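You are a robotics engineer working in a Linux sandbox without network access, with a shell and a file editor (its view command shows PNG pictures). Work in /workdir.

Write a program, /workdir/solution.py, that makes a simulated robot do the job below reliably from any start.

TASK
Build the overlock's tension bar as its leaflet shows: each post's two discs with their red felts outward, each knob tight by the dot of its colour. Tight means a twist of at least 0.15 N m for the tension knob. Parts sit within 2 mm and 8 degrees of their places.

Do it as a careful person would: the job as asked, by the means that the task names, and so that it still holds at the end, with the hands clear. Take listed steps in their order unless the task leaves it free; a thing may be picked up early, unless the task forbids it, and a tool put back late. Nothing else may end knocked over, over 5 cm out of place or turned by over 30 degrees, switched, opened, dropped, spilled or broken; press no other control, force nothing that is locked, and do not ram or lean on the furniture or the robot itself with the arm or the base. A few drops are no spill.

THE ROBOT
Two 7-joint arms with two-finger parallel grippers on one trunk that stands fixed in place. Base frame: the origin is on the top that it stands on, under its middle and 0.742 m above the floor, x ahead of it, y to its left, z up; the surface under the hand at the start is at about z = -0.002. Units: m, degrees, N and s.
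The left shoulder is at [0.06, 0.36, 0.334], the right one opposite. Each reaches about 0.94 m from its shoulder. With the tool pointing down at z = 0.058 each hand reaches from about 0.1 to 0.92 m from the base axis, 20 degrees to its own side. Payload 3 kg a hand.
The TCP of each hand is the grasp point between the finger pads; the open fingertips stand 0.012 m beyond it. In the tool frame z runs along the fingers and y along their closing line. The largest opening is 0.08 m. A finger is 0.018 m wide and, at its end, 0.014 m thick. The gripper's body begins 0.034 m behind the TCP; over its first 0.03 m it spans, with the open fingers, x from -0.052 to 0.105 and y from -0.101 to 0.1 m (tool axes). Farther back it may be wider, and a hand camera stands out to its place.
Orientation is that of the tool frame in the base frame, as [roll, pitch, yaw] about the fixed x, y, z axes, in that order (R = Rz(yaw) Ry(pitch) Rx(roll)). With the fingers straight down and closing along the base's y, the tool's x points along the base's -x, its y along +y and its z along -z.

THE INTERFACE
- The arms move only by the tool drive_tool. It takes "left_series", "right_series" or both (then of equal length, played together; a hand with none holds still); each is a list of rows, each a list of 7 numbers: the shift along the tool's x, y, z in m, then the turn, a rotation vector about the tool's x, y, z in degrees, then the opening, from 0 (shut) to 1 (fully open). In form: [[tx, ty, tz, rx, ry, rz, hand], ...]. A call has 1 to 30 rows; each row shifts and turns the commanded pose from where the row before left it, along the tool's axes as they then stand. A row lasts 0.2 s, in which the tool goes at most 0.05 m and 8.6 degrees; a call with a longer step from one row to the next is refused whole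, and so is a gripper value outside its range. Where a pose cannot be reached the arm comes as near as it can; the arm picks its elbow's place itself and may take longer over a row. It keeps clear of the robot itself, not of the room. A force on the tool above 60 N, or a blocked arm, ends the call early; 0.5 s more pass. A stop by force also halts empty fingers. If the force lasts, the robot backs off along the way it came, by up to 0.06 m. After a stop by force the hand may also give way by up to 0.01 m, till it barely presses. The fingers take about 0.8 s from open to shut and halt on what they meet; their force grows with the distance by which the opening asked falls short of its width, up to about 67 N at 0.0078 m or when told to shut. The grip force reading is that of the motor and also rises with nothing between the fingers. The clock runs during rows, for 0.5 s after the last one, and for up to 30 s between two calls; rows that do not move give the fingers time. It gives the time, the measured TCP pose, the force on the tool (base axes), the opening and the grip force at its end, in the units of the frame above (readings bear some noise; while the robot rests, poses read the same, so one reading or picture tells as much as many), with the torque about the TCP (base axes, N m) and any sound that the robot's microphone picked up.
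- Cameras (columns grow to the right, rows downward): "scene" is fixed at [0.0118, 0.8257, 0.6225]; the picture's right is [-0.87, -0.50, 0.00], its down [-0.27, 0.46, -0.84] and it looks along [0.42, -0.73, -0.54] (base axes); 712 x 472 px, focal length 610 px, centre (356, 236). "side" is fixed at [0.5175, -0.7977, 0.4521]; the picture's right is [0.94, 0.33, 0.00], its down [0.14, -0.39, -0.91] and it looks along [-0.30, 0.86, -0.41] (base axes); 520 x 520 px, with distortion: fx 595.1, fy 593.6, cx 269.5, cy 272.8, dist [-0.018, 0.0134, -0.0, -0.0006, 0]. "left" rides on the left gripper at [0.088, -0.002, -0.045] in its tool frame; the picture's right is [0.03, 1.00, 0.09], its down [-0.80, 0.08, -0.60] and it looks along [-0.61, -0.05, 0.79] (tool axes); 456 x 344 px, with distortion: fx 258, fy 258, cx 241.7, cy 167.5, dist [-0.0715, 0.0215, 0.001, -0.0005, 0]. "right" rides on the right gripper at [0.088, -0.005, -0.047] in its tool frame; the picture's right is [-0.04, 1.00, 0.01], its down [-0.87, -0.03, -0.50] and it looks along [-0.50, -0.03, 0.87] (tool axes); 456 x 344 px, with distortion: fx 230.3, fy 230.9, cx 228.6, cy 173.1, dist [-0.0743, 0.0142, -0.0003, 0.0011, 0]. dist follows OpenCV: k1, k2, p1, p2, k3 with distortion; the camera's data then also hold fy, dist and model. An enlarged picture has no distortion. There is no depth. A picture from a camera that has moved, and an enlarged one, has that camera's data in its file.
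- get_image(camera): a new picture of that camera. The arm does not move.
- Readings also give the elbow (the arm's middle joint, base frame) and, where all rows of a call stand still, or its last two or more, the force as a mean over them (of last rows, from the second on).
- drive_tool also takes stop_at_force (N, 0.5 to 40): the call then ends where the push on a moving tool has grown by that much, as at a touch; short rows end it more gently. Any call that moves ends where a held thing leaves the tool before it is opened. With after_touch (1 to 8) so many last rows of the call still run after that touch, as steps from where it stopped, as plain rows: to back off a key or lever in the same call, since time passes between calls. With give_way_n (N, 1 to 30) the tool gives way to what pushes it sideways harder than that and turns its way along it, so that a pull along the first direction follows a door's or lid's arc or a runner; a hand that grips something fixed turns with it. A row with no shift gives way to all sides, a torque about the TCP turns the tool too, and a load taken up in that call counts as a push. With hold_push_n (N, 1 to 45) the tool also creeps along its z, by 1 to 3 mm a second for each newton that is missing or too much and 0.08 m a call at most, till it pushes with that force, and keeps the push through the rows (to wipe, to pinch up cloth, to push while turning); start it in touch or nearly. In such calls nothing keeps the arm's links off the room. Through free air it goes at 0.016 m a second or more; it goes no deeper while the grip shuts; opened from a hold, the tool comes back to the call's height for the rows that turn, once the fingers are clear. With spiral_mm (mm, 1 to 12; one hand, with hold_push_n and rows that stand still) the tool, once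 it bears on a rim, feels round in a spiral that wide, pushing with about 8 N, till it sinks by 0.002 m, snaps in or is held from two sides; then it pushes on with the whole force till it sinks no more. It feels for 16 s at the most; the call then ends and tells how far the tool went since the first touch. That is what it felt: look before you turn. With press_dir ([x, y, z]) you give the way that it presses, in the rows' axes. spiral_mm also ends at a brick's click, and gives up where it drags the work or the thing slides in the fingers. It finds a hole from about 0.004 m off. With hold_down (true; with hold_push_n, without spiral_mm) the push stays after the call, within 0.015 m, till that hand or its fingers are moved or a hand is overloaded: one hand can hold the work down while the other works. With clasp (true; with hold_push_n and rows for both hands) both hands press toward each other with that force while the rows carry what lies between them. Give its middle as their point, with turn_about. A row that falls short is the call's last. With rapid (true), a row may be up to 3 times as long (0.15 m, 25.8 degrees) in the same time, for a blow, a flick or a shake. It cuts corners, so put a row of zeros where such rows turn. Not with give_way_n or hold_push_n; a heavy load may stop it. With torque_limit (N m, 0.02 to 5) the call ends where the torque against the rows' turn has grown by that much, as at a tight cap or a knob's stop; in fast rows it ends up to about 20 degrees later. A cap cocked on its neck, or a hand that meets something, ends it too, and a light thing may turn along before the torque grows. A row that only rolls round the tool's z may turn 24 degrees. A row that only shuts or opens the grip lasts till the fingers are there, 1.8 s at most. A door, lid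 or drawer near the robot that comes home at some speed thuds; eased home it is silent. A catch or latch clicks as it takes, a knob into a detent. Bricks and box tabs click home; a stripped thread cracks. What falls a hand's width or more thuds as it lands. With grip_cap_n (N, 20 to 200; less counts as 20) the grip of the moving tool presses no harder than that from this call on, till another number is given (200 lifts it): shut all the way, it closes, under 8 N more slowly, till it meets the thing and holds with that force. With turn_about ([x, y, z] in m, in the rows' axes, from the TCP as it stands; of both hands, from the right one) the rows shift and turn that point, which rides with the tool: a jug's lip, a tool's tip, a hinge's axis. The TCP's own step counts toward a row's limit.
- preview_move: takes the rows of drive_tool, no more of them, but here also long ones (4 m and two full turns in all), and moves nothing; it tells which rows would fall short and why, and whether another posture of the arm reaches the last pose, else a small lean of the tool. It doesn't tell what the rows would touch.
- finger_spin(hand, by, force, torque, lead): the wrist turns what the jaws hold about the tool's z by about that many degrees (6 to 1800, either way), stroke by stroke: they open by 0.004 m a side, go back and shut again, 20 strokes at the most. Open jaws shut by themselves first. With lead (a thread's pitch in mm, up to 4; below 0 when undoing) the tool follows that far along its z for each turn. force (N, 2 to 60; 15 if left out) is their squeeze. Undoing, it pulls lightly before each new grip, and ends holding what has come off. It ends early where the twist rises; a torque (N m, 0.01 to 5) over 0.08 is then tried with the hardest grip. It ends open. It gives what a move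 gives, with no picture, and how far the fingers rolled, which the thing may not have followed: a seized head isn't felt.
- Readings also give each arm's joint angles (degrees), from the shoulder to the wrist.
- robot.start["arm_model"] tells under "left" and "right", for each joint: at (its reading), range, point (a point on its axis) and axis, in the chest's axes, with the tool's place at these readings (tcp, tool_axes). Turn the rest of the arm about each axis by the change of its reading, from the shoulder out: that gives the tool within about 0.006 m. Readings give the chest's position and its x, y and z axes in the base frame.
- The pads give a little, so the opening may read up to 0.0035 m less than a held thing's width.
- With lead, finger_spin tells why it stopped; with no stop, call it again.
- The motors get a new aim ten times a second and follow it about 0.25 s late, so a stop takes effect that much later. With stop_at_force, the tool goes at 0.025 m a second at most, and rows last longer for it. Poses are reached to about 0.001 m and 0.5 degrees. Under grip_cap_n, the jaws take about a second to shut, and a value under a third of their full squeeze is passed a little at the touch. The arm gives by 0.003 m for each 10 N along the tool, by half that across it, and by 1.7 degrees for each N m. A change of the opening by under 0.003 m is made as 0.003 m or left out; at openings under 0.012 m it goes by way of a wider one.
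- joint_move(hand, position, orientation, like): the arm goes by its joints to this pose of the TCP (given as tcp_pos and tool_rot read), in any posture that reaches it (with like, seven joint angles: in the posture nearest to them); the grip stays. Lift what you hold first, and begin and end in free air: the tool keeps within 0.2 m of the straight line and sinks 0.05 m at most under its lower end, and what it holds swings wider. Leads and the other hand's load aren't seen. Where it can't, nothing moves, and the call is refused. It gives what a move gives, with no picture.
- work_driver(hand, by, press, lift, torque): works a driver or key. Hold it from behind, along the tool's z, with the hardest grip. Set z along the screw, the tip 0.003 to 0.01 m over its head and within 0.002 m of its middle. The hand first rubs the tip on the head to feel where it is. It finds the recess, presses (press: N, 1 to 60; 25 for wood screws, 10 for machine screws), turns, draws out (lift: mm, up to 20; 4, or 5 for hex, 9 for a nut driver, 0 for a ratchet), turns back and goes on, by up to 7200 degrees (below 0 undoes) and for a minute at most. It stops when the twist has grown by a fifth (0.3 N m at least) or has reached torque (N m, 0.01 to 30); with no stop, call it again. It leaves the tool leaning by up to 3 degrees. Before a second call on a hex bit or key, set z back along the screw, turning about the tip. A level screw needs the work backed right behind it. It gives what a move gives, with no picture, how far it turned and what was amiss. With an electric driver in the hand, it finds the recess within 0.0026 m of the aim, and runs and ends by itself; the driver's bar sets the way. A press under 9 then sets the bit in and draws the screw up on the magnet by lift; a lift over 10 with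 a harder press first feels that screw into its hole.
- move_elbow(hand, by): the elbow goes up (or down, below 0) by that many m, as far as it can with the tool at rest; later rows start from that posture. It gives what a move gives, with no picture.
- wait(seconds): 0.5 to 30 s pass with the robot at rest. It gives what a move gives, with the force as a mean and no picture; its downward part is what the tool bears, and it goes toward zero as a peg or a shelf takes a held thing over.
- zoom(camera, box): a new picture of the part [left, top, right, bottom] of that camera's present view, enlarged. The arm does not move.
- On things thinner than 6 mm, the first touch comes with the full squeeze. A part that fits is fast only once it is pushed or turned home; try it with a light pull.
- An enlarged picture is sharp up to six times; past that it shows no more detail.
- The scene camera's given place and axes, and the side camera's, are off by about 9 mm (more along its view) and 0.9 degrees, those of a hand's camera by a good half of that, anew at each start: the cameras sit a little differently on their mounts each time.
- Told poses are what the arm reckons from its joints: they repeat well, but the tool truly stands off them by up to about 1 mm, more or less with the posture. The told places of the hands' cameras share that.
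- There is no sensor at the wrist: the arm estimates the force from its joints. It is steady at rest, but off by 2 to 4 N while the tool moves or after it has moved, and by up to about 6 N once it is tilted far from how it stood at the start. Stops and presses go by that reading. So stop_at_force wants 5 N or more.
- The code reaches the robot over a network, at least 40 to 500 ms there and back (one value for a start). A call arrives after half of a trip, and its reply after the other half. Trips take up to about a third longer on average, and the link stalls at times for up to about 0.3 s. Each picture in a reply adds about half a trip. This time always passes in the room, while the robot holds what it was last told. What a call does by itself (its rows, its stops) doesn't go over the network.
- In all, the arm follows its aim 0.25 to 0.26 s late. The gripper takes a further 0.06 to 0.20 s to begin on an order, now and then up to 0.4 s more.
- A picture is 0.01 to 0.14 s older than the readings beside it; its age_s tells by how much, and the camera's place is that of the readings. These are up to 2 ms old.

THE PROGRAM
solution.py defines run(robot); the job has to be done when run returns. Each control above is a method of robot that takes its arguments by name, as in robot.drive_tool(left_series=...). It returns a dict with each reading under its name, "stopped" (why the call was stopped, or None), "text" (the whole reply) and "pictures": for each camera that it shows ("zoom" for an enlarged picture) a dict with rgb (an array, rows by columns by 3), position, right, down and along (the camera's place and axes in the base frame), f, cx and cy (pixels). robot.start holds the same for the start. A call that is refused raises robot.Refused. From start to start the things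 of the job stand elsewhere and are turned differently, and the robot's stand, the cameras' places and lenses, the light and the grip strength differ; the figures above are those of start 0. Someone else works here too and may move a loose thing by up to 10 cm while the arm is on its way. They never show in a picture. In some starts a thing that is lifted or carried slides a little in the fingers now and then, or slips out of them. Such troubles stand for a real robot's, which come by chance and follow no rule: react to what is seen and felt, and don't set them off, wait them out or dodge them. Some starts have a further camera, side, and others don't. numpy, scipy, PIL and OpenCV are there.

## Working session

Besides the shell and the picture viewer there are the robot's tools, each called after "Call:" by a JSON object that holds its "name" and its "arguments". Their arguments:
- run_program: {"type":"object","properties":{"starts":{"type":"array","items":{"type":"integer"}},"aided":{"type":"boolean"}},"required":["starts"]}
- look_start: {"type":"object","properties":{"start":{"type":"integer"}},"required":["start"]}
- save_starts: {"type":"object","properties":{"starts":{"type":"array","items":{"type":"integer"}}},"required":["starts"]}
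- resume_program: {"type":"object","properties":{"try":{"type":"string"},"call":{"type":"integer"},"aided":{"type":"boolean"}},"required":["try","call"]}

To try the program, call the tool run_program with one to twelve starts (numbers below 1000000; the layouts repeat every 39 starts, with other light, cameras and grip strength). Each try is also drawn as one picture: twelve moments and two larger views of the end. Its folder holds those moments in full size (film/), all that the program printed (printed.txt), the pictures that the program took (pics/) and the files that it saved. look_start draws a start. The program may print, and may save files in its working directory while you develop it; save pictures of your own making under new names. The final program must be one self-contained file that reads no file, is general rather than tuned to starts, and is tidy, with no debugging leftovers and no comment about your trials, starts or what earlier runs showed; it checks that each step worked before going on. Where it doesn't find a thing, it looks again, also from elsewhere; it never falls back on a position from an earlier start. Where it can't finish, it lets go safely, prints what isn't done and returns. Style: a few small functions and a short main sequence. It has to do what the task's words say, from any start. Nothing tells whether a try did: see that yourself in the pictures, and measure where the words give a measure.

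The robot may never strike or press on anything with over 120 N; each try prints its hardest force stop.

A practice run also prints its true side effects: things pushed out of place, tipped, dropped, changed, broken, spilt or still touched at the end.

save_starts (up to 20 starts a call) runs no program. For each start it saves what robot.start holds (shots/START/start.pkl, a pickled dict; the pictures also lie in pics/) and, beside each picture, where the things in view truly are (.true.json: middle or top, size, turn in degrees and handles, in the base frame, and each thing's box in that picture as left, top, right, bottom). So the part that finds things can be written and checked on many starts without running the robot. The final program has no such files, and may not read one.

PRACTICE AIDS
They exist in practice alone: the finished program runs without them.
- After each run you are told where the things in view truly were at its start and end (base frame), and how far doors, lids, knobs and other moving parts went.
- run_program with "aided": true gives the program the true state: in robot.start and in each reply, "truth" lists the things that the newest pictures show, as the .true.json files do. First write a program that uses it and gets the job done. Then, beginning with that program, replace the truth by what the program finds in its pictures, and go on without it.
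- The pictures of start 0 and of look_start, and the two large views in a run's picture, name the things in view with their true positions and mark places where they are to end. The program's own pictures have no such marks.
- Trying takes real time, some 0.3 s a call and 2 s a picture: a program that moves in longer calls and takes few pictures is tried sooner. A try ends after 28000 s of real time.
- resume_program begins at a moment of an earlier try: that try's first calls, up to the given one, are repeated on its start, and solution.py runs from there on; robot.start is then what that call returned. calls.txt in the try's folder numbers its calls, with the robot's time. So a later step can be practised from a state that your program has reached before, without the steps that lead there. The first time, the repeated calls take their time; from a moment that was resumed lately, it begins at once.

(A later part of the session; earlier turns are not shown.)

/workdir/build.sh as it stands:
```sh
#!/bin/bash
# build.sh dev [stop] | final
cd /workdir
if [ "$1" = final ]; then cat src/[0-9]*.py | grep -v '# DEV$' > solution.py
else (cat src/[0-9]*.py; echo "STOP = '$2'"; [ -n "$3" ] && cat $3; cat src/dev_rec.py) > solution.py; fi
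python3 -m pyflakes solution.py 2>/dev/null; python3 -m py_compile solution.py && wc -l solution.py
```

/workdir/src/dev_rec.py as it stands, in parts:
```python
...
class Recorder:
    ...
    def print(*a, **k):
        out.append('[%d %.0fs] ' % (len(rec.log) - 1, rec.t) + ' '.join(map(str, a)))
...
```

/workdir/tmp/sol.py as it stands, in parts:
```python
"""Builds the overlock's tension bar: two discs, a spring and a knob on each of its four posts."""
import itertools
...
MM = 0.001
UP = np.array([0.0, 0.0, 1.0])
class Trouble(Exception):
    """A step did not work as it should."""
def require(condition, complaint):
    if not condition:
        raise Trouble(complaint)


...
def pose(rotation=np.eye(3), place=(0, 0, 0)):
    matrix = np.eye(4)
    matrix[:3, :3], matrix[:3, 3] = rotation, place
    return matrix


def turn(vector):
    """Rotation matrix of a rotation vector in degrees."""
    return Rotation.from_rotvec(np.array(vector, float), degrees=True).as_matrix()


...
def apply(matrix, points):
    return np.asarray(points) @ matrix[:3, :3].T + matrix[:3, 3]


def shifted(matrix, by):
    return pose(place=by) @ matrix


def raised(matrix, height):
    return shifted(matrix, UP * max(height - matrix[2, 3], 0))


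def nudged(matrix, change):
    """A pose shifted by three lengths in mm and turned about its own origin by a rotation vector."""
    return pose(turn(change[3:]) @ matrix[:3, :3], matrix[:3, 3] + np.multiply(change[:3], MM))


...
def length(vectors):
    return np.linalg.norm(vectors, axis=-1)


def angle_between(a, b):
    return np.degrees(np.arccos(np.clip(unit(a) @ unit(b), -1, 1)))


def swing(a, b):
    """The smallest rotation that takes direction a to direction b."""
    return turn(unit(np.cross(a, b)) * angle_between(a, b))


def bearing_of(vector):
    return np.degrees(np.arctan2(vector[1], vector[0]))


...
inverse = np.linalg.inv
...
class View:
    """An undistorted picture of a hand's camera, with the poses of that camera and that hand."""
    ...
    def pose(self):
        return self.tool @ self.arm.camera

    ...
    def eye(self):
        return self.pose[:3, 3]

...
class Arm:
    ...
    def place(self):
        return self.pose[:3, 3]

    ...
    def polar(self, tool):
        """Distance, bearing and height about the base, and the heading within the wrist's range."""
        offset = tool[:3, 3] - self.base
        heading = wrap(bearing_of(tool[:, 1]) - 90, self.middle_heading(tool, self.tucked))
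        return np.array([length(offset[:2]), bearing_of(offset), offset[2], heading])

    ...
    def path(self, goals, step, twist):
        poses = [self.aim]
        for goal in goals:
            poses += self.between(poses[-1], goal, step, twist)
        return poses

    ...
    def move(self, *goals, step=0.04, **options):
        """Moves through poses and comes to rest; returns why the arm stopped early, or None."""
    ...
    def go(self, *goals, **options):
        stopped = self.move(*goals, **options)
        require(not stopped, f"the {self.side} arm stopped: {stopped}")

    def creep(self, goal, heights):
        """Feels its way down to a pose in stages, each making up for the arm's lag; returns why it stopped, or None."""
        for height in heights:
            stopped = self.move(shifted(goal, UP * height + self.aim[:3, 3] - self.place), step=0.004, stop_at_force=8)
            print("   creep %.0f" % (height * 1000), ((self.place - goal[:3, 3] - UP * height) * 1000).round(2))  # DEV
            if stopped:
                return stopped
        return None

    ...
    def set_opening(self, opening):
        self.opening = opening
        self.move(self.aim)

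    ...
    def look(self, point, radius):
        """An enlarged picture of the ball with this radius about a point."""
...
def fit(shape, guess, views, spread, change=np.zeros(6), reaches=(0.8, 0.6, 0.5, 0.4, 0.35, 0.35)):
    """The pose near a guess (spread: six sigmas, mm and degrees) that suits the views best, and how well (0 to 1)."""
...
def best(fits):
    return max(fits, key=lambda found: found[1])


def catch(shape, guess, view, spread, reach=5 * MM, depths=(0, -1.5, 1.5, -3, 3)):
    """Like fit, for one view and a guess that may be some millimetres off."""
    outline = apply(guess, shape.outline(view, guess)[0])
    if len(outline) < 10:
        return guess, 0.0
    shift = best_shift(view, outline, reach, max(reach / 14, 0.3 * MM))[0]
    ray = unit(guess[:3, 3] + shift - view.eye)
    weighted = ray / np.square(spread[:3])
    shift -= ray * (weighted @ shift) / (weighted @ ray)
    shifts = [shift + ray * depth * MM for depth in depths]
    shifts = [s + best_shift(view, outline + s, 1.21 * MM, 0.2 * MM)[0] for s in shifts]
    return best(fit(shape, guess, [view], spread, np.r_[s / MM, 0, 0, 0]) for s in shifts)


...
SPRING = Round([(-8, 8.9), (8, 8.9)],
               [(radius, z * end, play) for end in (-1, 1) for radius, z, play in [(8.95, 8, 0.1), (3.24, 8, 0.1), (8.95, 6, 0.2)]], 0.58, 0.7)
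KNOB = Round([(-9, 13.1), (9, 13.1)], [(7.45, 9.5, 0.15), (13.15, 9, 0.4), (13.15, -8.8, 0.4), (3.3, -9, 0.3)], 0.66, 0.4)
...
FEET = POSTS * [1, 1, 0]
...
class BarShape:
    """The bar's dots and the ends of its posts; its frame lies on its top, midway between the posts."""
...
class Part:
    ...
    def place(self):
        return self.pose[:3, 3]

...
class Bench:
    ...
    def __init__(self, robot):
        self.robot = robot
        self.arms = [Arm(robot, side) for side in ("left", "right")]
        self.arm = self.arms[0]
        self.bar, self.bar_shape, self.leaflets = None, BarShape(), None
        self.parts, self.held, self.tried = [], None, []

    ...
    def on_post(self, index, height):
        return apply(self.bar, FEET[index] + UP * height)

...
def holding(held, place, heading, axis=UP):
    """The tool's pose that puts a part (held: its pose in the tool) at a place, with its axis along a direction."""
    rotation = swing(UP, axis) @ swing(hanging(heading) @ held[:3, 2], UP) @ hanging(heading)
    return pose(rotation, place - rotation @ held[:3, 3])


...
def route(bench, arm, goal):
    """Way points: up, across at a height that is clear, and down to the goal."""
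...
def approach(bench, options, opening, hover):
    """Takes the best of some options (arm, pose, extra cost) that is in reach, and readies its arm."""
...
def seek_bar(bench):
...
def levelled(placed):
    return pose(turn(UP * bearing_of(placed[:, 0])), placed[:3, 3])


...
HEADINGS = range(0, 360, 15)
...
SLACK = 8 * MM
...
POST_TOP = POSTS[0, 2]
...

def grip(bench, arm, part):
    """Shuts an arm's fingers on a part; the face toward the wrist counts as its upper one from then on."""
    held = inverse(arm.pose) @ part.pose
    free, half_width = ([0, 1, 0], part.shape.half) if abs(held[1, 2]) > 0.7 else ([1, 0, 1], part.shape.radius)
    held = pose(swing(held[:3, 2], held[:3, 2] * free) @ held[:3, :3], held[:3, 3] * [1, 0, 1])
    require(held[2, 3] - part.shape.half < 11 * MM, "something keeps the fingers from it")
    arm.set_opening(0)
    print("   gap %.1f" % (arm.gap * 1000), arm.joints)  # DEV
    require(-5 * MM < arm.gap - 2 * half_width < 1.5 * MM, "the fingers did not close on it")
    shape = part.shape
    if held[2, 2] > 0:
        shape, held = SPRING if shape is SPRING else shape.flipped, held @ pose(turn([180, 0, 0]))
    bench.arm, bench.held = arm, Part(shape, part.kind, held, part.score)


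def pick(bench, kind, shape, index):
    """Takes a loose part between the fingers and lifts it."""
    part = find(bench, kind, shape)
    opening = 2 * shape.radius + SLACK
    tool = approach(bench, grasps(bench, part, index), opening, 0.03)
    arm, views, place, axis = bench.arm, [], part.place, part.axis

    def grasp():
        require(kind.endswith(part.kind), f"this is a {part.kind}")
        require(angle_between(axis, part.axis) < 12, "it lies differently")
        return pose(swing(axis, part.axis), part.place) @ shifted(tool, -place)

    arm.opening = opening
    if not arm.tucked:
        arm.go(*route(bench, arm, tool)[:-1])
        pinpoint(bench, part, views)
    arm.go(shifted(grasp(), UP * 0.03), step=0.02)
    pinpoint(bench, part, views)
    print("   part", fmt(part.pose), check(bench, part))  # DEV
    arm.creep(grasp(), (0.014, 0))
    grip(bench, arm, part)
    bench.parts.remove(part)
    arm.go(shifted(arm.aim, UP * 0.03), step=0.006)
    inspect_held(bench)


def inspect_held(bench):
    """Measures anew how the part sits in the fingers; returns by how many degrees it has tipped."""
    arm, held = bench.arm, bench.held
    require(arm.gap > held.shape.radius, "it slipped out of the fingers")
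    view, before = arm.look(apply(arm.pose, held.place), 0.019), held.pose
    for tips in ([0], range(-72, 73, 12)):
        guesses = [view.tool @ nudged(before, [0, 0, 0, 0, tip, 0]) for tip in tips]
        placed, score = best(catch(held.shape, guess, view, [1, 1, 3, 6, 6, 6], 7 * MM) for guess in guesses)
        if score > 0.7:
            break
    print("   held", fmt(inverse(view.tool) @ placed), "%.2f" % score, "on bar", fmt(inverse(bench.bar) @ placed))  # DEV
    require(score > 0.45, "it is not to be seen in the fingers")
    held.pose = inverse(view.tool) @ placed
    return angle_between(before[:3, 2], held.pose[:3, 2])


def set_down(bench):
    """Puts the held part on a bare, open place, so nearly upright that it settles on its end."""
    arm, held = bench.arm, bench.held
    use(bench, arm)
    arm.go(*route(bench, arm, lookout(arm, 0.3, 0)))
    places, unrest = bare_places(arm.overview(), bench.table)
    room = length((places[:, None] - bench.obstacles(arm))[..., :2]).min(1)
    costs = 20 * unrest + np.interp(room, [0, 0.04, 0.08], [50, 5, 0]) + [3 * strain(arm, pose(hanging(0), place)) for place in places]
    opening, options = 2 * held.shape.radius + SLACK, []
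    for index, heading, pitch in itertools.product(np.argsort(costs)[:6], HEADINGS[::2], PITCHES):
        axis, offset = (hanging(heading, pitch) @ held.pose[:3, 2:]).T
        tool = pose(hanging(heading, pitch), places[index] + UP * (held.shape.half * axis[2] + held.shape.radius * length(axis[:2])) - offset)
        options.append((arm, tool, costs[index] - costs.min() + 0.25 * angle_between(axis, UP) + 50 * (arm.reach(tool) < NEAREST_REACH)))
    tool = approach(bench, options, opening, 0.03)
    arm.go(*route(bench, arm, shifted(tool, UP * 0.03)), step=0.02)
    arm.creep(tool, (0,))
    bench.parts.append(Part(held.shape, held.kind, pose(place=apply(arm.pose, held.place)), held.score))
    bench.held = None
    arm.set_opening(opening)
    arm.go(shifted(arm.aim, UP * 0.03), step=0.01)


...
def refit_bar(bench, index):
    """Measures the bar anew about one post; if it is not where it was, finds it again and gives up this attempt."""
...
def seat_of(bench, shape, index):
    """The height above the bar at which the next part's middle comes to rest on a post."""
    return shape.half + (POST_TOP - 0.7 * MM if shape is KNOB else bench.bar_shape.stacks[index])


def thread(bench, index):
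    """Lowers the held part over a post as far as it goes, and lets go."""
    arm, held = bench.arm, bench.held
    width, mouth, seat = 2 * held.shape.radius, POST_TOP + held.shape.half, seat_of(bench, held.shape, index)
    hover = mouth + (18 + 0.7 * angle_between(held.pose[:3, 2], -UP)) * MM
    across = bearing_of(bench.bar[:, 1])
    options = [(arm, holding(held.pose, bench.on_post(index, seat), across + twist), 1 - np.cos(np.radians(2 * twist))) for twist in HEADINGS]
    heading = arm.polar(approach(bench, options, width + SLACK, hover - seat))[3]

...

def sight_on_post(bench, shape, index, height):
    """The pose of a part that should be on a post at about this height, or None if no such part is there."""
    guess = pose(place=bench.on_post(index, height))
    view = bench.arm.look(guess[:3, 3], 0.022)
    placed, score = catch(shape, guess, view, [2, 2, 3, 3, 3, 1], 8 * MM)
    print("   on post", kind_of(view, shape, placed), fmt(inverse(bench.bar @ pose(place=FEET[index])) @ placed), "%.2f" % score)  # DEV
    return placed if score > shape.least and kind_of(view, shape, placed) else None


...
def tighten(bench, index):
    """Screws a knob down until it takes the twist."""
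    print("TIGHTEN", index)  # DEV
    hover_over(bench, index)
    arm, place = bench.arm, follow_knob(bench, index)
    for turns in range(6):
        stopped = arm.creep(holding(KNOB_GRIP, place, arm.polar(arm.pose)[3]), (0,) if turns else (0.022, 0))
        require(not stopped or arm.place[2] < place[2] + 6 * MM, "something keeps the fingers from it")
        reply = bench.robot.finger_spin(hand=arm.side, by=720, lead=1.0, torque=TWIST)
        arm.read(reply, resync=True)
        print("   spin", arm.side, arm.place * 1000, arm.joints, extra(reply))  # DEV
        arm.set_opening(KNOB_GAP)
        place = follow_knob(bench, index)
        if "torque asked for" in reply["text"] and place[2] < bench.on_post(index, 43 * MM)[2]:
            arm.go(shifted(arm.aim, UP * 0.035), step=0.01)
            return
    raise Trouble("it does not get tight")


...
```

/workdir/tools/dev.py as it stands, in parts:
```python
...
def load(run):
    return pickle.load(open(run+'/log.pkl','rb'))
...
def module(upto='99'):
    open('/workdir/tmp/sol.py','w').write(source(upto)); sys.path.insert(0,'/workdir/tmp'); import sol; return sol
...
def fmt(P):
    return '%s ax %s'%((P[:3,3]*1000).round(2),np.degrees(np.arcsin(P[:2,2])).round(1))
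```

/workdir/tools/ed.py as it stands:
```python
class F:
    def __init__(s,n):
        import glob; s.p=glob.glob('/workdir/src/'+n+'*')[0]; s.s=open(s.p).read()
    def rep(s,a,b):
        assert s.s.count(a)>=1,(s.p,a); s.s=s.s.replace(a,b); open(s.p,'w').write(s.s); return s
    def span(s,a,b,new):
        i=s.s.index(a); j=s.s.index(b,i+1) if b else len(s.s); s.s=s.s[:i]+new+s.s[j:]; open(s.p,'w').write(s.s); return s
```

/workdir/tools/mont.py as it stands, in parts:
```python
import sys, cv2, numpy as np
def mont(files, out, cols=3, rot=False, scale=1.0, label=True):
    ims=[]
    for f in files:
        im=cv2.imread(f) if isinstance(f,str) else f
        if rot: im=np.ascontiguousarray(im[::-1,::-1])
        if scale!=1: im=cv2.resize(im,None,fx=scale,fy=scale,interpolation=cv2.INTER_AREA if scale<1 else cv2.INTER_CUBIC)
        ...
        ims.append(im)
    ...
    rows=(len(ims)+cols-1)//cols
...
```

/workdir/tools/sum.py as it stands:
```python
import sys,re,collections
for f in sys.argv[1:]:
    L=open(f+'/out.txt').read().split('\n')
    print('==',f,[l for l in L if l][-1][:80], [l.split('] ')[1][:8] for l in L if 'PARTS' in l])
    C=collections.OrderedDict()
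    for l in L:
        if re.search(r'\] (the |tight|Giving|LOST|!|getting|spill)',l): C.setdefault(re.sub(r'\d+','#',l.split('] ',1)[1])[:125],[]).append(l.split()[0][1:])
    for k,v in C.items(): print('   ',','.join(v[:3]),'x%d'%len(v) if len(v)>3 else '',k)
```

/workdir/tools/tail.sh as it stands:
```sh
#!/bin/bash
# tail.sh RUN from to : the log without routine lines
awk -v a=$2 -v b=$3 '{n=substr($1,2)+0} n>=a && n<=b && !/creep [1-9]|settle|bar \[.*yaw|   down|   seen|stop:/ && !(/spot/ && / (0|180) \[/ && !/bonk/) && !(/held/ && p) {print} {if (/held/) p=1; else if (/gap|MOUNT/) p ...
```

View /workdir/tmp/a.png

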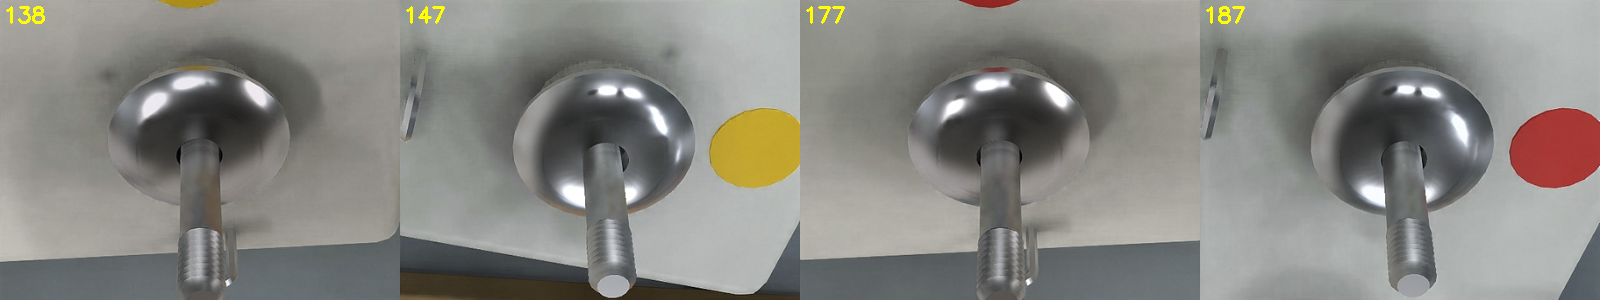

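```bash
cd /workdir && cp -r src tmp/src_032 && python3 - <<'E'
import sys; sys.path.insert(0,'tools')
from ed import F
F('20').rep('''    return best(fit(shape, guess, [view], spread, np.r_[s / MM, 0, 0, 0]) for s in shifts)''',
'''    fits = [fit(shape, guess, [view], spread, np.r_[s / MM, 0, 0, 0]) for s in shifts + [np.zeros(3)]]
    return max(fits, key=lambda found: found[1] - 0.03 * length((found[0] - guess)[:3, 3] / MM / spread[:3]))''')
f=F('70')
f.span("def grip(","def pick(",'''def grip(bench, arm, part):
    """Shuts an arm's fingers on a part; the face toward the wrist counts as its upper one from then on."""
    require(apply(inverse(arm.pose), part.place)[2] - part.shape.half < 11 * MM, "something keeps the fingers from it")
    arm.set_opening(0)
    print("   gap %.1f" % (arm.gap * 1000), arm.joints)  # DEV
    shape, held = part.shape, inverse(arm.pose) @ part.pose
    free, half_width = ([0, 1, 0], shape.half) if abs(held[1, 2]) > 0.7 else ([1, 0, 1], shape.radius)
    require(-5 * MM < arm.gap - 2 * half_width < 1.5 * MM, "the fingers did not close on it")
    held = pose(swing(held[:3, 2], held[:3, 2] * free) @ held[:3, :3], held[:3, 3] * [1, 0, 1])
    if held[2, 2] > 0:
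        shape, held = SPRING if shape is SPRING else shape.flipped, held @ pose(turn([180, 0, 0]))
    bench.arm, bench.held, bench.gripped = arm, Part(shape, part.kind, held, part.score), held


''')
f.span("def inspect_held(","def set_down(",'''def inspect_held(bench):
    """Measures anew how the part sits in the fingers, in the tool's frame; returns by how many degrees it has tipped."""
    arm, held, before = bench.arm, bench.held, bench.held.pose
    require(arm.gap > held.shape.radius, "it slipped out of the fingers")
    view = arm.look(apply(arm.pose, held.place), 0.019)
    view.tool = pose()
    for tips in ([0], range(-72, 73, 12)):
        guesses = [nudged(bench.gripped, [0, 0, 0, 0, tip, 0]) for tip in tips]
        placed, score = best(catch(held.shape, guess, view, [0.8, 0.2, 1.5, 2, 6, 2], 7 * MM) for guess in guesses)
        if score > 0.65:
            break
    print("   held", fmt(placed), "%.2f" % score, "on bar", fmt(inverse(bench.bar) @ arm.pose @ placed))  # DEV
    require(score > 0.45, "it is not to be seen in the fingers")
    held.pose = placed
    if length((placed - bench.gripped)[:3, 3]) > 2 * MM or angle_between(placed[:3, 2], bench.gripped[:3, 2]) > 5:
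        bench.gripped = pose(placed[:3, :3], placed[:3, 3] * [1, 0, 1])
    return angle_between(before[:3, 2], placed[:3, 2])


''')
F('50').rep("self.parts, self.held, self.tried = [], None, []","self.parts, self.tried = [], []\n        self.held, self.gripped = None, None")
E
cat > tools/heldtest.py <<'E'
import sys; sys.path.insert(0,'tools')
from dev import *
sol=module(); sol.print=lambda *a,**k: setattr(sol,'LAST',a)
from multiprocessing import Pool
from types import SimpleNamespace as NS
H=pickle.load(open('tmp/held.pkl','rb'))
SH=dict(dome=sol.DOME_UP,felt=sol.FELT_UP,spri=sol.SPRING,knob=sol.KNOB)
OFF=np.array(eval(sys.argv[1]) if len(sys.argv)>1 else [0]*6,float)
def job(k):
    h=H[k]; held=h['after']; held=sol.pose(sol.swing(held[:3,2],held[:3,2]*[1,0,1])@held[:3,:3],held[:3,3]*[1,0,1]); g=held; held=sol.nudged(held,OFF)
    arm=NS(mount=h['mount'],camera=h['camera'],pose=np.eye(4)); b=NS(arm=arm,held=sol.Part(SH[h['shape']],'',held,1),gripped=held,bar=np.eye(4)); out=[]
    for v in h['views'][:4]:
        arm.gap=v['gap']; arm.look=lambda *a: sol.View(dict(v['pic'],rgb=cv2.imdecode(np.frombuffer(v['pic']['rgb'],np.uint8),1)),arm)
        try: t=sol.inspect_held(b)
        except sol.Trouble: t=-1
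        P=b.held.pose; x=np.cross(g[:3,2],[0,1,0]); x*=np.sign(x[0]); d=(P-h['before'])[:3,3]*1000
        out.append([d@x,P[1,3]*1000,d@g[:3,2],sol.angle_between(P[:3,2],g[:3,2]),float(sol.LAST[2])])
    return np.array(out)
cv2.setNumThreads(0)
with Pool() as p: R=p.map(job,range(len(H)))
for sh in SH:
    E=np.array([r[2,0]-h['true_dev'] for h,r in zip(H,R) if h['shape']==sh and 'true_dev' in h and not h['fails']]); A=np.concatenate([r for h,r in zip(H,R) if h['shape']==sh])
    print(sh,len(E) and 'err %.2f %.2f max %.2f'%(E.mean(),E.std(),abs(E).max()),'std',A.std(0)[:4],'max',abs(A).max(0)[:4],'min score',A[:,4].min())
if not OFF.any():
  for h,r in zip(H,R):
    if abs(h['before'][0,2])>0.3 and h['shape'] in('dome','felt') or abs(r[:,1:3]).max()>1.2: print(h['run'][-2:],h['i'],h['shape'],r[:,0].round(1),r[:,1].round(1),r[:,2].round(1),r[:,3].round(0),r[:,4])
E
nproc; time OMP_NUM_THREADS=1 python3 tools/heldtest.py
```

```text
2multiprocessing.pool.RemoteTraceback: 
"""
Traceback (most recent call last):
  File "/workdir/tools/heldtest.py", line 14, in job
    try: t=sol.inspect_held(b)
           ~~~~~~~~~~~~~~~~^^^
  File "/workdir/tmp/sol.py", line 1089, in inspect_held
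    print("   held", fmt(placed), "%.2f" % score, "on bar", fmt(inverse(bench.bar) @ arm.pose @ placed))  # DEV
                     ^^^
NameError: name 'fmt' is not defined. Did you mean: 'fit'?
"""

The above exception was the direct cause of the following exception:

Traceback (most recent call last):
  File "/workdir/tools/heldtest.py", line 20, in <module>
    with Pool() as p: R=p.map(job,range(len(H)))
                        ~~~~~^^^^^^^^^^^^^^^^^^^
NameError: name 'fmt' is not defined

real	0m0.842s
user	0m1.090s
sys	0m0.107s
```

```bash
cd /workdir && sed -i 's/^sol=module(); /sol=module(); sol.fmt=fmt; /' tools/heldtest.py && time OMP_NUM_THREADS=1 python3 tools/heldtest.py && OMP_NUM_THREADS=1 python3 tools/heldtest.py "[0,0,-4,0,0,0]" && OMP_NUM_THREADS=1 python3 tools/heldtest.py "[2.5,0,0,0,6,0]"
```

```text
dome err 0.20 0.33 max 0.90 std [0.281 0.074 0.324 0.478] max [0.874 0.237 0.866 2.108] min score 0.69
felt err -0.02 0.34 max 0.73 std [0.334 0.067 0.494 0.368] max [0.813 0.24  1.377 4.132] min score 0.8
spri err 0.02 0.29 max 0.69 std [0.643 0.079 0.641 0.272] max [2.223 0.192 2.252 1.76 ] min score 0.8
knob 0 std [0.281 0.059 0.492 0.251] max [0.897 0.166 1.548 1.258] min score 0.87
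10 330 felt [0.2 0.3 0.1 0.1] [0. 0. 0. 0.] [1.2 1.3 1.2 1.2] [0. 0. 0. 0.] [0.94 0.85 0.89 0.91]
10 447 spri [0.8 0.4 0.5 0.5] [-0. -0. -0. -0.] [2.3 2.1 2.1 2.1] [0. 0. 0. 0.] [0.93 0.88 0.91 0.91]
12 536 knob [0.4 0.3 0.4 0.9] [0.  0.  0.  0.1] [-0.8 -0.9 -0.8 -1.5] [0. 0. 0. 1.] [0.93 0.92 0.92 0.9 ]
14 178 dome [-0.6 -0.6 -0.5 -0.6] [-0.1 -0.1 -0.1 -0.1] [-0.2 -0.2 -0.1 -0.1] [0. 0. 0. 1.] [0.75 0.72 0.69 0.73]
14 394 felt [-0.1  0.3  0.1  0.1] [-0.2 -0.2 -0.2 -0.2] [0.2 0.3 0.3 0.3] [1. 1. 0. 1.] [0.91 0.88 0.86 0.87]
14 555 knob [-0.  -0.   0.   0.1] [-0.1 -0.2 -0.2 -0.2] [1.4 1.5 1.5 1.5] [1. 1. 1. 0.] [0.93 0.96 0.95 0.95]
19 448 spri [1.8 2.2 2.2 2.2] [0.2 0.1 0.1 0.1] [1.3 1.5 1.5 1.6] [0. 0. 0. 0.] [0.82 0.87 0.91 0.88]
t3 270 felt [ 0.2 -0.1 -0.  -0.2] [0. 0. 0. 0.] [1.4 1.3 1.3 1.2] [0. 0. 0. 0.] [0.93 0.84 0.87 0.82]
t7 176 dome [ 0.1 -0.4  0.1 -0.3] [-0.1 -0.1 -0.1 -0.1] [0.3 0.4 0.3 0.3] [2. 2. 2. 2.] [0.78 0.82 0.78 0.83]
t7 367 felt [0.2 0.6 0.4 0.8] [-0.1 -0.1 -0.1  0. ] [ 0.   0.1  0.1 -0.1] [0. 0. 1. 4.] [0.85 0.83 0.83 0.95]
t8 124 dome [-0.7 -0.5 -0.5 -0.5] [-0.  -0.  -0.  -0.1] [-0.8 -0.7 -0.7 -0.7] [0. 0. 0. 0.] [0.75 0.76 0.75 0.75]
dome err 0.29 0.33 max 1.07 std [0.354 0.074 0.347 0.492] max [0.969 0.24  1.036 2.182] min score 0.7
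felt err 0.11 0.32 max 0.77 std [0.425 0.071 0.52  0.374] max [1.276 0.242 1.497 4.171] min score 0.8
spri err 0.03 0.30 max 0.79 std [0.683 0.08  0.654 0.271] max [2.236 0.194 2.287 1.744] min score 0.8
knob 0 std [0.382 0.06  0.526 0.276] max [1.343 0.176 1.715 1.445] min score 0.88
dome err 1.17 0.57 max 2.99 std [0.681 0.087 0.869 3.381] max [ 3.444  0.251  5.518 18.135] min score 0.63
felt err 0.69 0.53 max 1.75 std [0.744 0.087 0.839 7.678] max [ 3.971  0.244  4.176 60.21 ] min score 0.65
spri err 0.06 0.29 max 0.81 std [0.682 0.081 0.654 0.276] max [2.264 0.196 2.376 1.75 ] min score 0.8
knob 0 std [0.517 0.071 0.579 1.259] max [2.678 0.18  2.226 8.615] min score 0.76
real	0m23.086s
user	0m44.911s
sys	0m0.175s
```

```bash
cd /workdir && python3 - <<'E'
import sys; sys.path.insert(0,'tools')
from ed import F
f=F('70')
f.span("    for tips in ([0]","    print(\"   held\"",'''    fits = []
    for tip in sorted(range(-72, 73, 12), key=abs):
        fits.append(catch(held.shape, nudged(bench.gripped, [0, 0, 0, 0, tip, 0]), view, [0.8, 0.2, 1.5, 2, 6, 2], 7 * MM))
        placed, score = best(fits)
        if score > (0.72 if tip else 0.65):
            break
''')
f.span("def thread(","def sight_on_post(",'''def slide_on(bench, mouth, depth):
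    """Lines the tool up over the pose in which the held part meets a post's end, and lowers it; returns whether the part went on."""
    arm = bench.arm
    arm.creep(mouth, (2 * MM,))
    for _ in range(4):
        miss = (mouth[:3, 3] - arm.place) * [1, 1, 0]
        if length(miss) < 0.35 * MM:
            break
        arm.go(shifted(arm.aim, 0.7 * miss - UP * 0.2 * MM))
        print("   settle", ((arm.place - mouth[:3, 3]) * 1000).round(2))  # DEV
    arm.move(shifted(arm.aim, UP * (mouth[2, 3] - 3 * MM - arm.place[2])), step=1.5 * MM, stop_at_force=6)
    require(inspect_held(bench) < 6, "it caught on the post's end")
    if bench.held.shape is KNOB:
        return True
    arm.move(shifted(arm.aim, UP * (mouth[2, 3] - depth - arm.place[2])), step=0.004, stop_at_force=7)
    print("   down", ((arm.place - mouth[:3, 3] + UP * depth) * 1000).round(2))  # DEV
    return arm.place[2] < mouth[2, 3] - 6 * MM


def thread(bench, index):
    """Lowers the held part over a post and lets go; where it lands on the post's end, it feels for it along the line of sight."""
    arm, held = bench.arm, bench.held
    opening, mouth, seat = 2 * held.shape.radius + SLACK, POST_TOP + held.shape.half, seat_of(bench, held.shape, index)
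    hover = mouth + (18 + 0.7 * angle_between(held.pose[:3, 2], -UP)) * MM
    across = bearing_of(bench.bar[:, 1])
    options = [(arm, holding(held.pose, bench.on_post(index, seat), across + twist), 1 - np.cos(np.radians(2 * twist))) for twist in HEADINGS]
    heading = arm.polar(approach(bench, options, opening, hover - seat))[3]

    def at(height, ahead=0):
        return holding(held.pose, bench.on_post(index, height) + turn(UP * heading)[:, 0] * ahead * MM, heading)

    arm.go(*route(bench, arm, at(hover)))
    refit_bar(bench, index)
    inspect_held(bench)
    for ahead in (0, 0, -1.2, 1.2, -2.4, 2.4):
        arm.creep(at(mouth, ahead), (9 * MM, 5 * MM))
        inspect_held(bench)
        if slide_on(bench, at(mouth, ahead), mouth - seat - 0.5 * MM):
            break
        print("poke failed", ahead)  # DEV
    else:
        raise Trouble("it does not go over the post")
    arm.set_opening(opening)
    bench.held = None
    arm.go(raised(arm.aim, at(hover)[2, 3]), step=0.015)


''')
f.rep("arm.creep(tool, (0,))","arm.creep(tool, (0.014, 0))")
F('10').rep("step=0.004, stop_at_force=8)","step=(4 if height else 2) * MM, stop_at_force=8)")
E
OMP_NUM_THREADS=1 python3 tools/heldtest.py "[2.5,0,0,0,6,0]";  OMP_NUM_THREADS=1 python3 tools/heldtest.py "[0,0,0,0,25,0]"; sed -i 's/(the |tight/(the |poke|tight/' tools/sum.py; grep -h "on post.*knob" runs/032_*/out.txt | awk '{print $NF}' | sort -n | head -3; grep -h "spin" runs/032_start10/out.txt | cut -c1-330
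```

```text
dome err 1.17 0.57 max 2.99 std [0.681 0.087 0.869 3.381] max [ 3.444  0.251  5.518 18.135] min score 0.63
felt err 0.69 0.53 max 1.75 std [0.744 0.087 0.839 7.678] max [ 3.971  0.244  4.176 60.21 ] min score 0.65
spri err 0.06 0.29 max 0.81 std [0.682 0.081 0.654 0.276] max [2.264 0.196 2.376 1.75 ] min score 0.8
knob 0 std [0.517 0.071 0.579 1.259] max [2.678 0.18  2.226 8.615] min score 0.76
dome err 0.16 0.51 max 2.08 std [0.47  0.073 1.147 7.979] max [ 1.911  0.238  4.772 34.096] min score 0.65
felt err -0.01 0.33 max 0.70 std [0.43  0.066 0.758 3.   ] max [ 0.958  0.242  6.58  26.832] min score 0.68
spri err 0.02 0.30 max 0.78 std [0.684 0.079 0.653 0.273] max [2.224 0.192 2.253 1.743] min score 0.79
knob 0 std [0.52  0.056 2.155 8.563] max [ 1.798  0.167  9.333 39.146] min score 0.66
0.87
0.87
0.90
[535 767s]    spin right [455.2 106.9  61.3] [ 32.2  36.4  17.7 111.8 -19.4  35.  -26.3] fingers rolled: 720.0 strokes: 6
[539 824s]    spin right [456.9 105.4  59.9] [ 33.   36.5  16.6 111.7 -17.3  34.9 -26.6] fingers rolled: 720.0 strokes: 6
[543 879s]    spin right [458.2 103.8  57.5] [ 37.3  35.8  11.9 112.5 -12.8  32.9  -6.9] fingers rolled: 609.0 strokes: 6 stopped: the twist at the wrist rose to the torque asked for
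[585 988s]    spin right [438.2  44.9  61.5] [ 75.9  31.5 -26.9 124.4  28.2  29.7 118.5] fingers rolled: 720.0 strokes: 5
[589 1044s]    spin right [438.5  43.1  60.1] [ 75.5  31.6 -26.7 124.7  28.9  29.5 118.7] fingers rolled: 720.0 strokes: 5
[593 1107s]    spin right [438.6  42.9  58.1] [ 39.7  28.4   6.5 125.5  -7.1  26.7 -14.2] fingers rolled: 594.0 strokes: 6 stopped: the twist at the wrist rose to the torque asked for
[633 1205s]    spin left [414.2 -13.2  61.3] [  -4.3   35.9   46.7  129.8  -49.2   34.6 -190.6] fingers rolled: 720.0 strokes: 5
[637 1261s]    spin left [412.3  -9.7  59.8] [  -9.2   39.2   51.3  129.7  -55.2   37.7 -188.3] fingers rolled: 720.0 strokes: 5
[641 1325s]    spin left [410.5  -6.3  57. ] [ 13.2  27.6  29.1 133.6 -30.4  24.9 -55.6] fingers rolled: 625.0 strokes: 6 stopped: the twist at the wrist rose to the torque asked for
[678 1415s]    spin left [379.5 -56.8  61.4] [  -4.7   43.    54.   126.8  -58.1   41.1 -194.6] fingers rolled: 720.0 strokes: 5
[682 1471s]    spin left [378.2 -55.7  61.1] [  -5.2   43.5   54.6  126.9  -59.    41.8 -195.3] fingers rolled: 720.0 strokes: 5
[686 1535s]    spin left [377.1 -53.   57.3] [ 16.7  30.   32.  130.6 -33.2  27.2 -59.5] fingers rolled: 619.0 strokes: 6 stopped: the twist at the wrist rose to the torque asked for
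```

```bash
cd /workdir && python3 - <<'E'
import sys; sys.path.insert(0,'tools')
from ed import F
f=F('70')
f.span("    fits = []\n    for tip","    print(\"   held\"",'''    for tips in ([0], range(-72, 73, 12)):
        fits = [catch(held.shape, nudged(bench.gripped, [0, 0, 0, 0, tip, 0]), view, [0.8, 0.2, 1.5, 2, 6, 2], 7 * MM) for tip in tips]
        placed, score = max(fits, key=lambda found: found[1] - 0.003 * angle_between(found[0][:3, 2], before[:3, 2]))
        if score > held.shape.least + 0.17:
            break
''')
E
for o in "[0,0,0,0,0,0]" "[2.5,0,0,0,6,0]" "[0,0,0,0,25,0]" "[0,0,3,0,-20,0]"; do OMP_NUM_THREADS=1 python3 tools/heldtest.py $o | head -4; done
```

```text
dome err 0.20 0.33 max 0.90 std [0.281 0.074 0.324 0.474] max [0.874 0.237 0.866 2.108] min score 0.69
felt err -0.02 0.34 max 0.73 std [0.334 0.067 0.494 0.368] max [0.813 0.24  1.377 4.132] min score 0.8
spri err 0.02 0.29 max 0.69 std [0.643 0.079 0.641 0.272] max [2.223 0.192 2.252 1.76 ] min score 0.8
knob 0 std [0.281 0.059 0.492 0.251] max [0.897 0.166 1.548 1.258] min score 0.87
dome err 1.16 0.56 max 3.18 std [0.665 0.088 0.65  2.313] max [ 3.146  0.251  4.814 17.484] min score 0.61
felt err 0.69 0.50 max 1.75 std [0.709 0.088 0.818 1.966] max [ 3.971  0.262  4.176 21.427] min score 0.61
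spri err 0.06 0.29 max 0.81 std [0.682 0.081 0.654 0.276] max [2.264 0.196 2.376 1.75 ] min score 0.8
knob 0 std [0.497 0.07  0.581 1.119] max [2.678 0.18  2.226 8.615] min score 0.77
dome err 0.06 0.31 max 0.73 std [0.384 0.073 0.614 1.531] max [ 1.259  0.237  4.772 13.502] min score 0.71
felt err -0.01 0.33 max 0.70 std [0.43  0.068 0.756 2.258] max [ 0.958  0.24   6.58  26.832] min score 0.8
spri err 0.02 0.30 max 0.78 std [0.684 0.079 0.653 0.274] max [2.224 0.192 2.253 1.743] min score 0.79
knob 0 std [0.384 0.058 0.517 0.259] max [1.216 0.157 1.614 1.356] min score 0.87
dome err -0.10 0.32 max 0.75 std [0.399 0.074 0.873 1.731] max [ 1.937  0.233  9.117 15.259] min score 0.65
felt err -0.11 0.35 max 0.76 std [0.494 0.066 0.781 2.367] max [ 1.945  0.238  6.796 27.101] min score 0.63
spri err 0.02 0.30 max 0.78 std [0.686 0.079 0.654 0.271] max [2.212 0.191 2.226 1.742] min score 0.79
knob 0 std [0.397 0.057 0.513 0.261] max [1.133 0.158 1.518 1.352] min score 0.87
```

```bash
cd /workdir && python3 - <<'E'
import sys; sys.path.insert(0,'tools')
from ed import F
F('70').rep('''        print("poke failed", ahead)  # DEV
''','''        print("poke failed", ahead)  # DEV
        arm.go(raised(arm.aim, at(mouth + 4 * MM)[2, 3]), step=0.004)
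''')
from dev import *
for run in sorted(glob.glob('runs/032_*')+glob.glob('runs/028_*')):
    log=load(run); s=''; prev=None
    def bar(i,d):
        while 0<=i<len(log):
            for t in log[i][2].get('truth') or []:
                if t['name']=='tension bar' and log[i][0]=='zoom': return np.r_[np.array(t['centre'][:2])*1000,t['yaw']]
            i+=d
    for i,e in enumerate(log):
        if e[0]=='finger_spin':
            a,b=bar(i,-1),bar(i,1)
            if b is None: continue
            d=b-a; s+=' %d/%d'%(np.hypot(*d[:2]),(d[2]+180)%360-180)+(' |' if 'torque asked' in e[2]['text'] else '')
    print(run[5:],s)
E
```

```text
028_start0  1/0 0/0 1/-1 | 0/0 0/0 1/0 | 0/0 0/0 1/0 | 0/0 0/0 0/0 |
028_start1  1/-1 2/-1 2/-1 | 0/0 0/0 1/0 | 1/0 0/0 0/0 | 1/0 0/0 0/0 |
028_start2  0/0 0/0 1/0 | 1/0 0/0 1/1 | 0/0 0/0 0/-1 | 0/-1 1/0 0/0 |
028_start3 
028_start4  1/0 1/0 1/0 | 1/0 0/0 1/0 | 1/0 0/0 1/0 | 1/0 1/0 1/-1 |
028_start5  1/0 0/1 1/0 | 0/0 1/0 1/0 | 0/0 0/0 0/0 | 1/-1 1/0 1/-1 |
028_start6  0/0 0/0 2/1 | 0/0 1/1 1/0 | 0/0 1/0 1/-1 | 0/0 2/-1 3/-2 |
028_start7 
028_start8 
028_start9  1/-1 0/0 1/1 | 0/0 0/0 0/0 | 0/0 1/0 0/-1 | 0/0 1/1 1/0 |
032_start10  1/0 1/-1 1/-1 | 1/0 1/0 1/-2 | 2/-1 2/-1 3/-4 | 2/-1 2/-1 2/-2 |
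032_start11  2/0 2/0 5/-3 | 2/-1 3/0 4/-3 | 1/0 2/-1 1/0 | 1/0 1/0 0/0 |
032_start12  0/1 0/0 1/0 | 0/0 0/0 0/0 | 0/0 0/0 0/0 | 0/0 1/0 1/-1 |
032_start13  0/0 1/0 0/0 | 0/0 0/0 0/0 | 0/0 1/0 1/0 | 1/0 1/-1 3/-1 |
032_start14  0/0 1/1 0/0 | 0/0 0/0 0/0 | 0/0 1/0 0/0 | 0/0 2/-1 2/-1 |
032_start15  0/-1 0/0 0/0 | 0/0 0/0 0/0 | 0/0 0/0 0/0 | 0/0 0/0 0/0 |
032_start19  0/0 1/0 1/0 | 0/0 1/0 1/-1 | 0/0 0/0 0/0 | 0/0 1/0 0/0 |
032_start3  0/0 1/1 1/0 | 0/0 0/0 1/0 | 0/0 0/0 0/-1 | 1/0 0/0 1/0 |
032_start7 
032_start8 
```

```bash
cd /workdir && python3 - <<'E'
import sys; sys.path.insert(0,'tools')
from ed import F
f=F('70')
f.rep('''def tighten(bench, index):''','''def draw_back(bench, index):
    """The loose bar creeps while a knob is turned; this draws it back by that knob."""
    arm, way = bench.arm, (apply(bench.home, FEET[index]) - bench.on_post(index, 0)) * [1, 1, 0]
    if 6 * MM < length(way) < 35 * MM:
        print("the bar is drawn back", way * 1000)  # DEV
        arm.set_opening(2 * KNOB.radius - 2 * MM)
        arm.move(shifted(arm.aim, way), step=1.5 * MM, stop_at_force=12)


def tighten(bench, index):''')
f.rep('''        reply = bench.robot.finger_spin''','''        if turns:
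            draw_back(bench, index)
        reply = bench.robot.finger_spin''')
f.rep("bench.bar = levelled(seek_bar(bench)[0])","bench.bar = bench.home = levelled(seek_bar(bench)[0])")
F('60').rep("bench.bar = levelled(views[0].pose @ seen)","bench.bar = bench.home = levelled(views[0].pose @ seen)")
F('50').rep("self.bar, self.bar_shape, self.leaflets = None, BarShape(), None","self.bar, self.home, self.bar_shape, self.leaflets = None, None, BarShape(), None")
E
./build.sh dev x; tools/tail.sh runs/032_start11 436 452 130; tools/tail.sh runs/032_start12 590 603 130; tools/tail.sh runs/032_start19 560 580 130
```

```text
1405 solution.py
[436 456s] spot blue knob knob [276.4 430.16 8.99] ax [-0.5 1.3] 0.91 TRUE none
[441 456s] the white spring on the blue post: it is no longer where it was
[443 462s] MOUNT white spring 3 spri
[445 465s] option right cost 2.7 (best 2.7) reach 0.76 lean 0 room 9.3 [ 0.7584 66.3768 0.0285 135. ]
[450 477s] part [365.17 335.83 11.65] ax [-0.3 -1. ] TRUE looper spring 0 [0.2 0.8 0.6]
[452 481s] creep 0 [0.83 0.07 0.45]
[592 1129s] spot blue knob knob [ 368.28 -301.69 5.43] ax [ 0.6 -0.1] 0.94 TRUE none
[594 1129s] the green knob on the green post: it is no longer where it was
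[596 1134s] MOUNT green knob 2 knob
[598 1138s] option left cost 1.2 (best 1.2) reach 0.67 lean 0 room 11.7 [ 0.6724 -67.4301 0.0146 -105. ]
[603 1148s] part [ 318.1 -262.68 7.71] ax [ 0.5 -0.1] TRUE tension knob 0 [ 0.1 -0.7 -1.3]
[560 1001s] MOUNT green knob 2 knob
[564 1018s] tucked right [ 40. 13.4 -52.5 148. -154.9 -27.3 -64.6]
[565 1018s] option right cost 3.2 (best 3.2) reach 0.24 lean 0 room 8.8 [ 0.2361 -4.7161 0.0059 210. ]
[567 1020s] other green knob knob [ 296.66 -376.58 5.11] ax [ -3.4 -21. ] 0.96 TRUE tension knob 21 [0.7 0.4 1.1]
[567 1020s] the green knob on the green post: it lies differently
[569 1025s] MOUNT green knob 2 knob
[571 1028s] tucked right [ 37.4 12.6 -48.1 147.6 -158.1 -27. -110.5]
[572 1028s] option right cost 6.9 (best 6.9) reach 0.24 lean 0 room 4.1 [ 0.2372 -3.9838 0.0175 260.6446]
[574 1030s] part [ 296.06 -375.91 5.12] ax [ -3.2 -21.2] TRUE tension knob 21 [0.1 1.1 1.1]
[576 1034s] creep 0 [0.3 0.27 0.06]
[577 1036s] gap 25.5 [ -8.8 20.6 -9. 155.7 -137.6 -5.4 -140.4]
[579 1038s] held [-0.43 -0.07 13.18] ax [-20.9 0.5] 0.94
```

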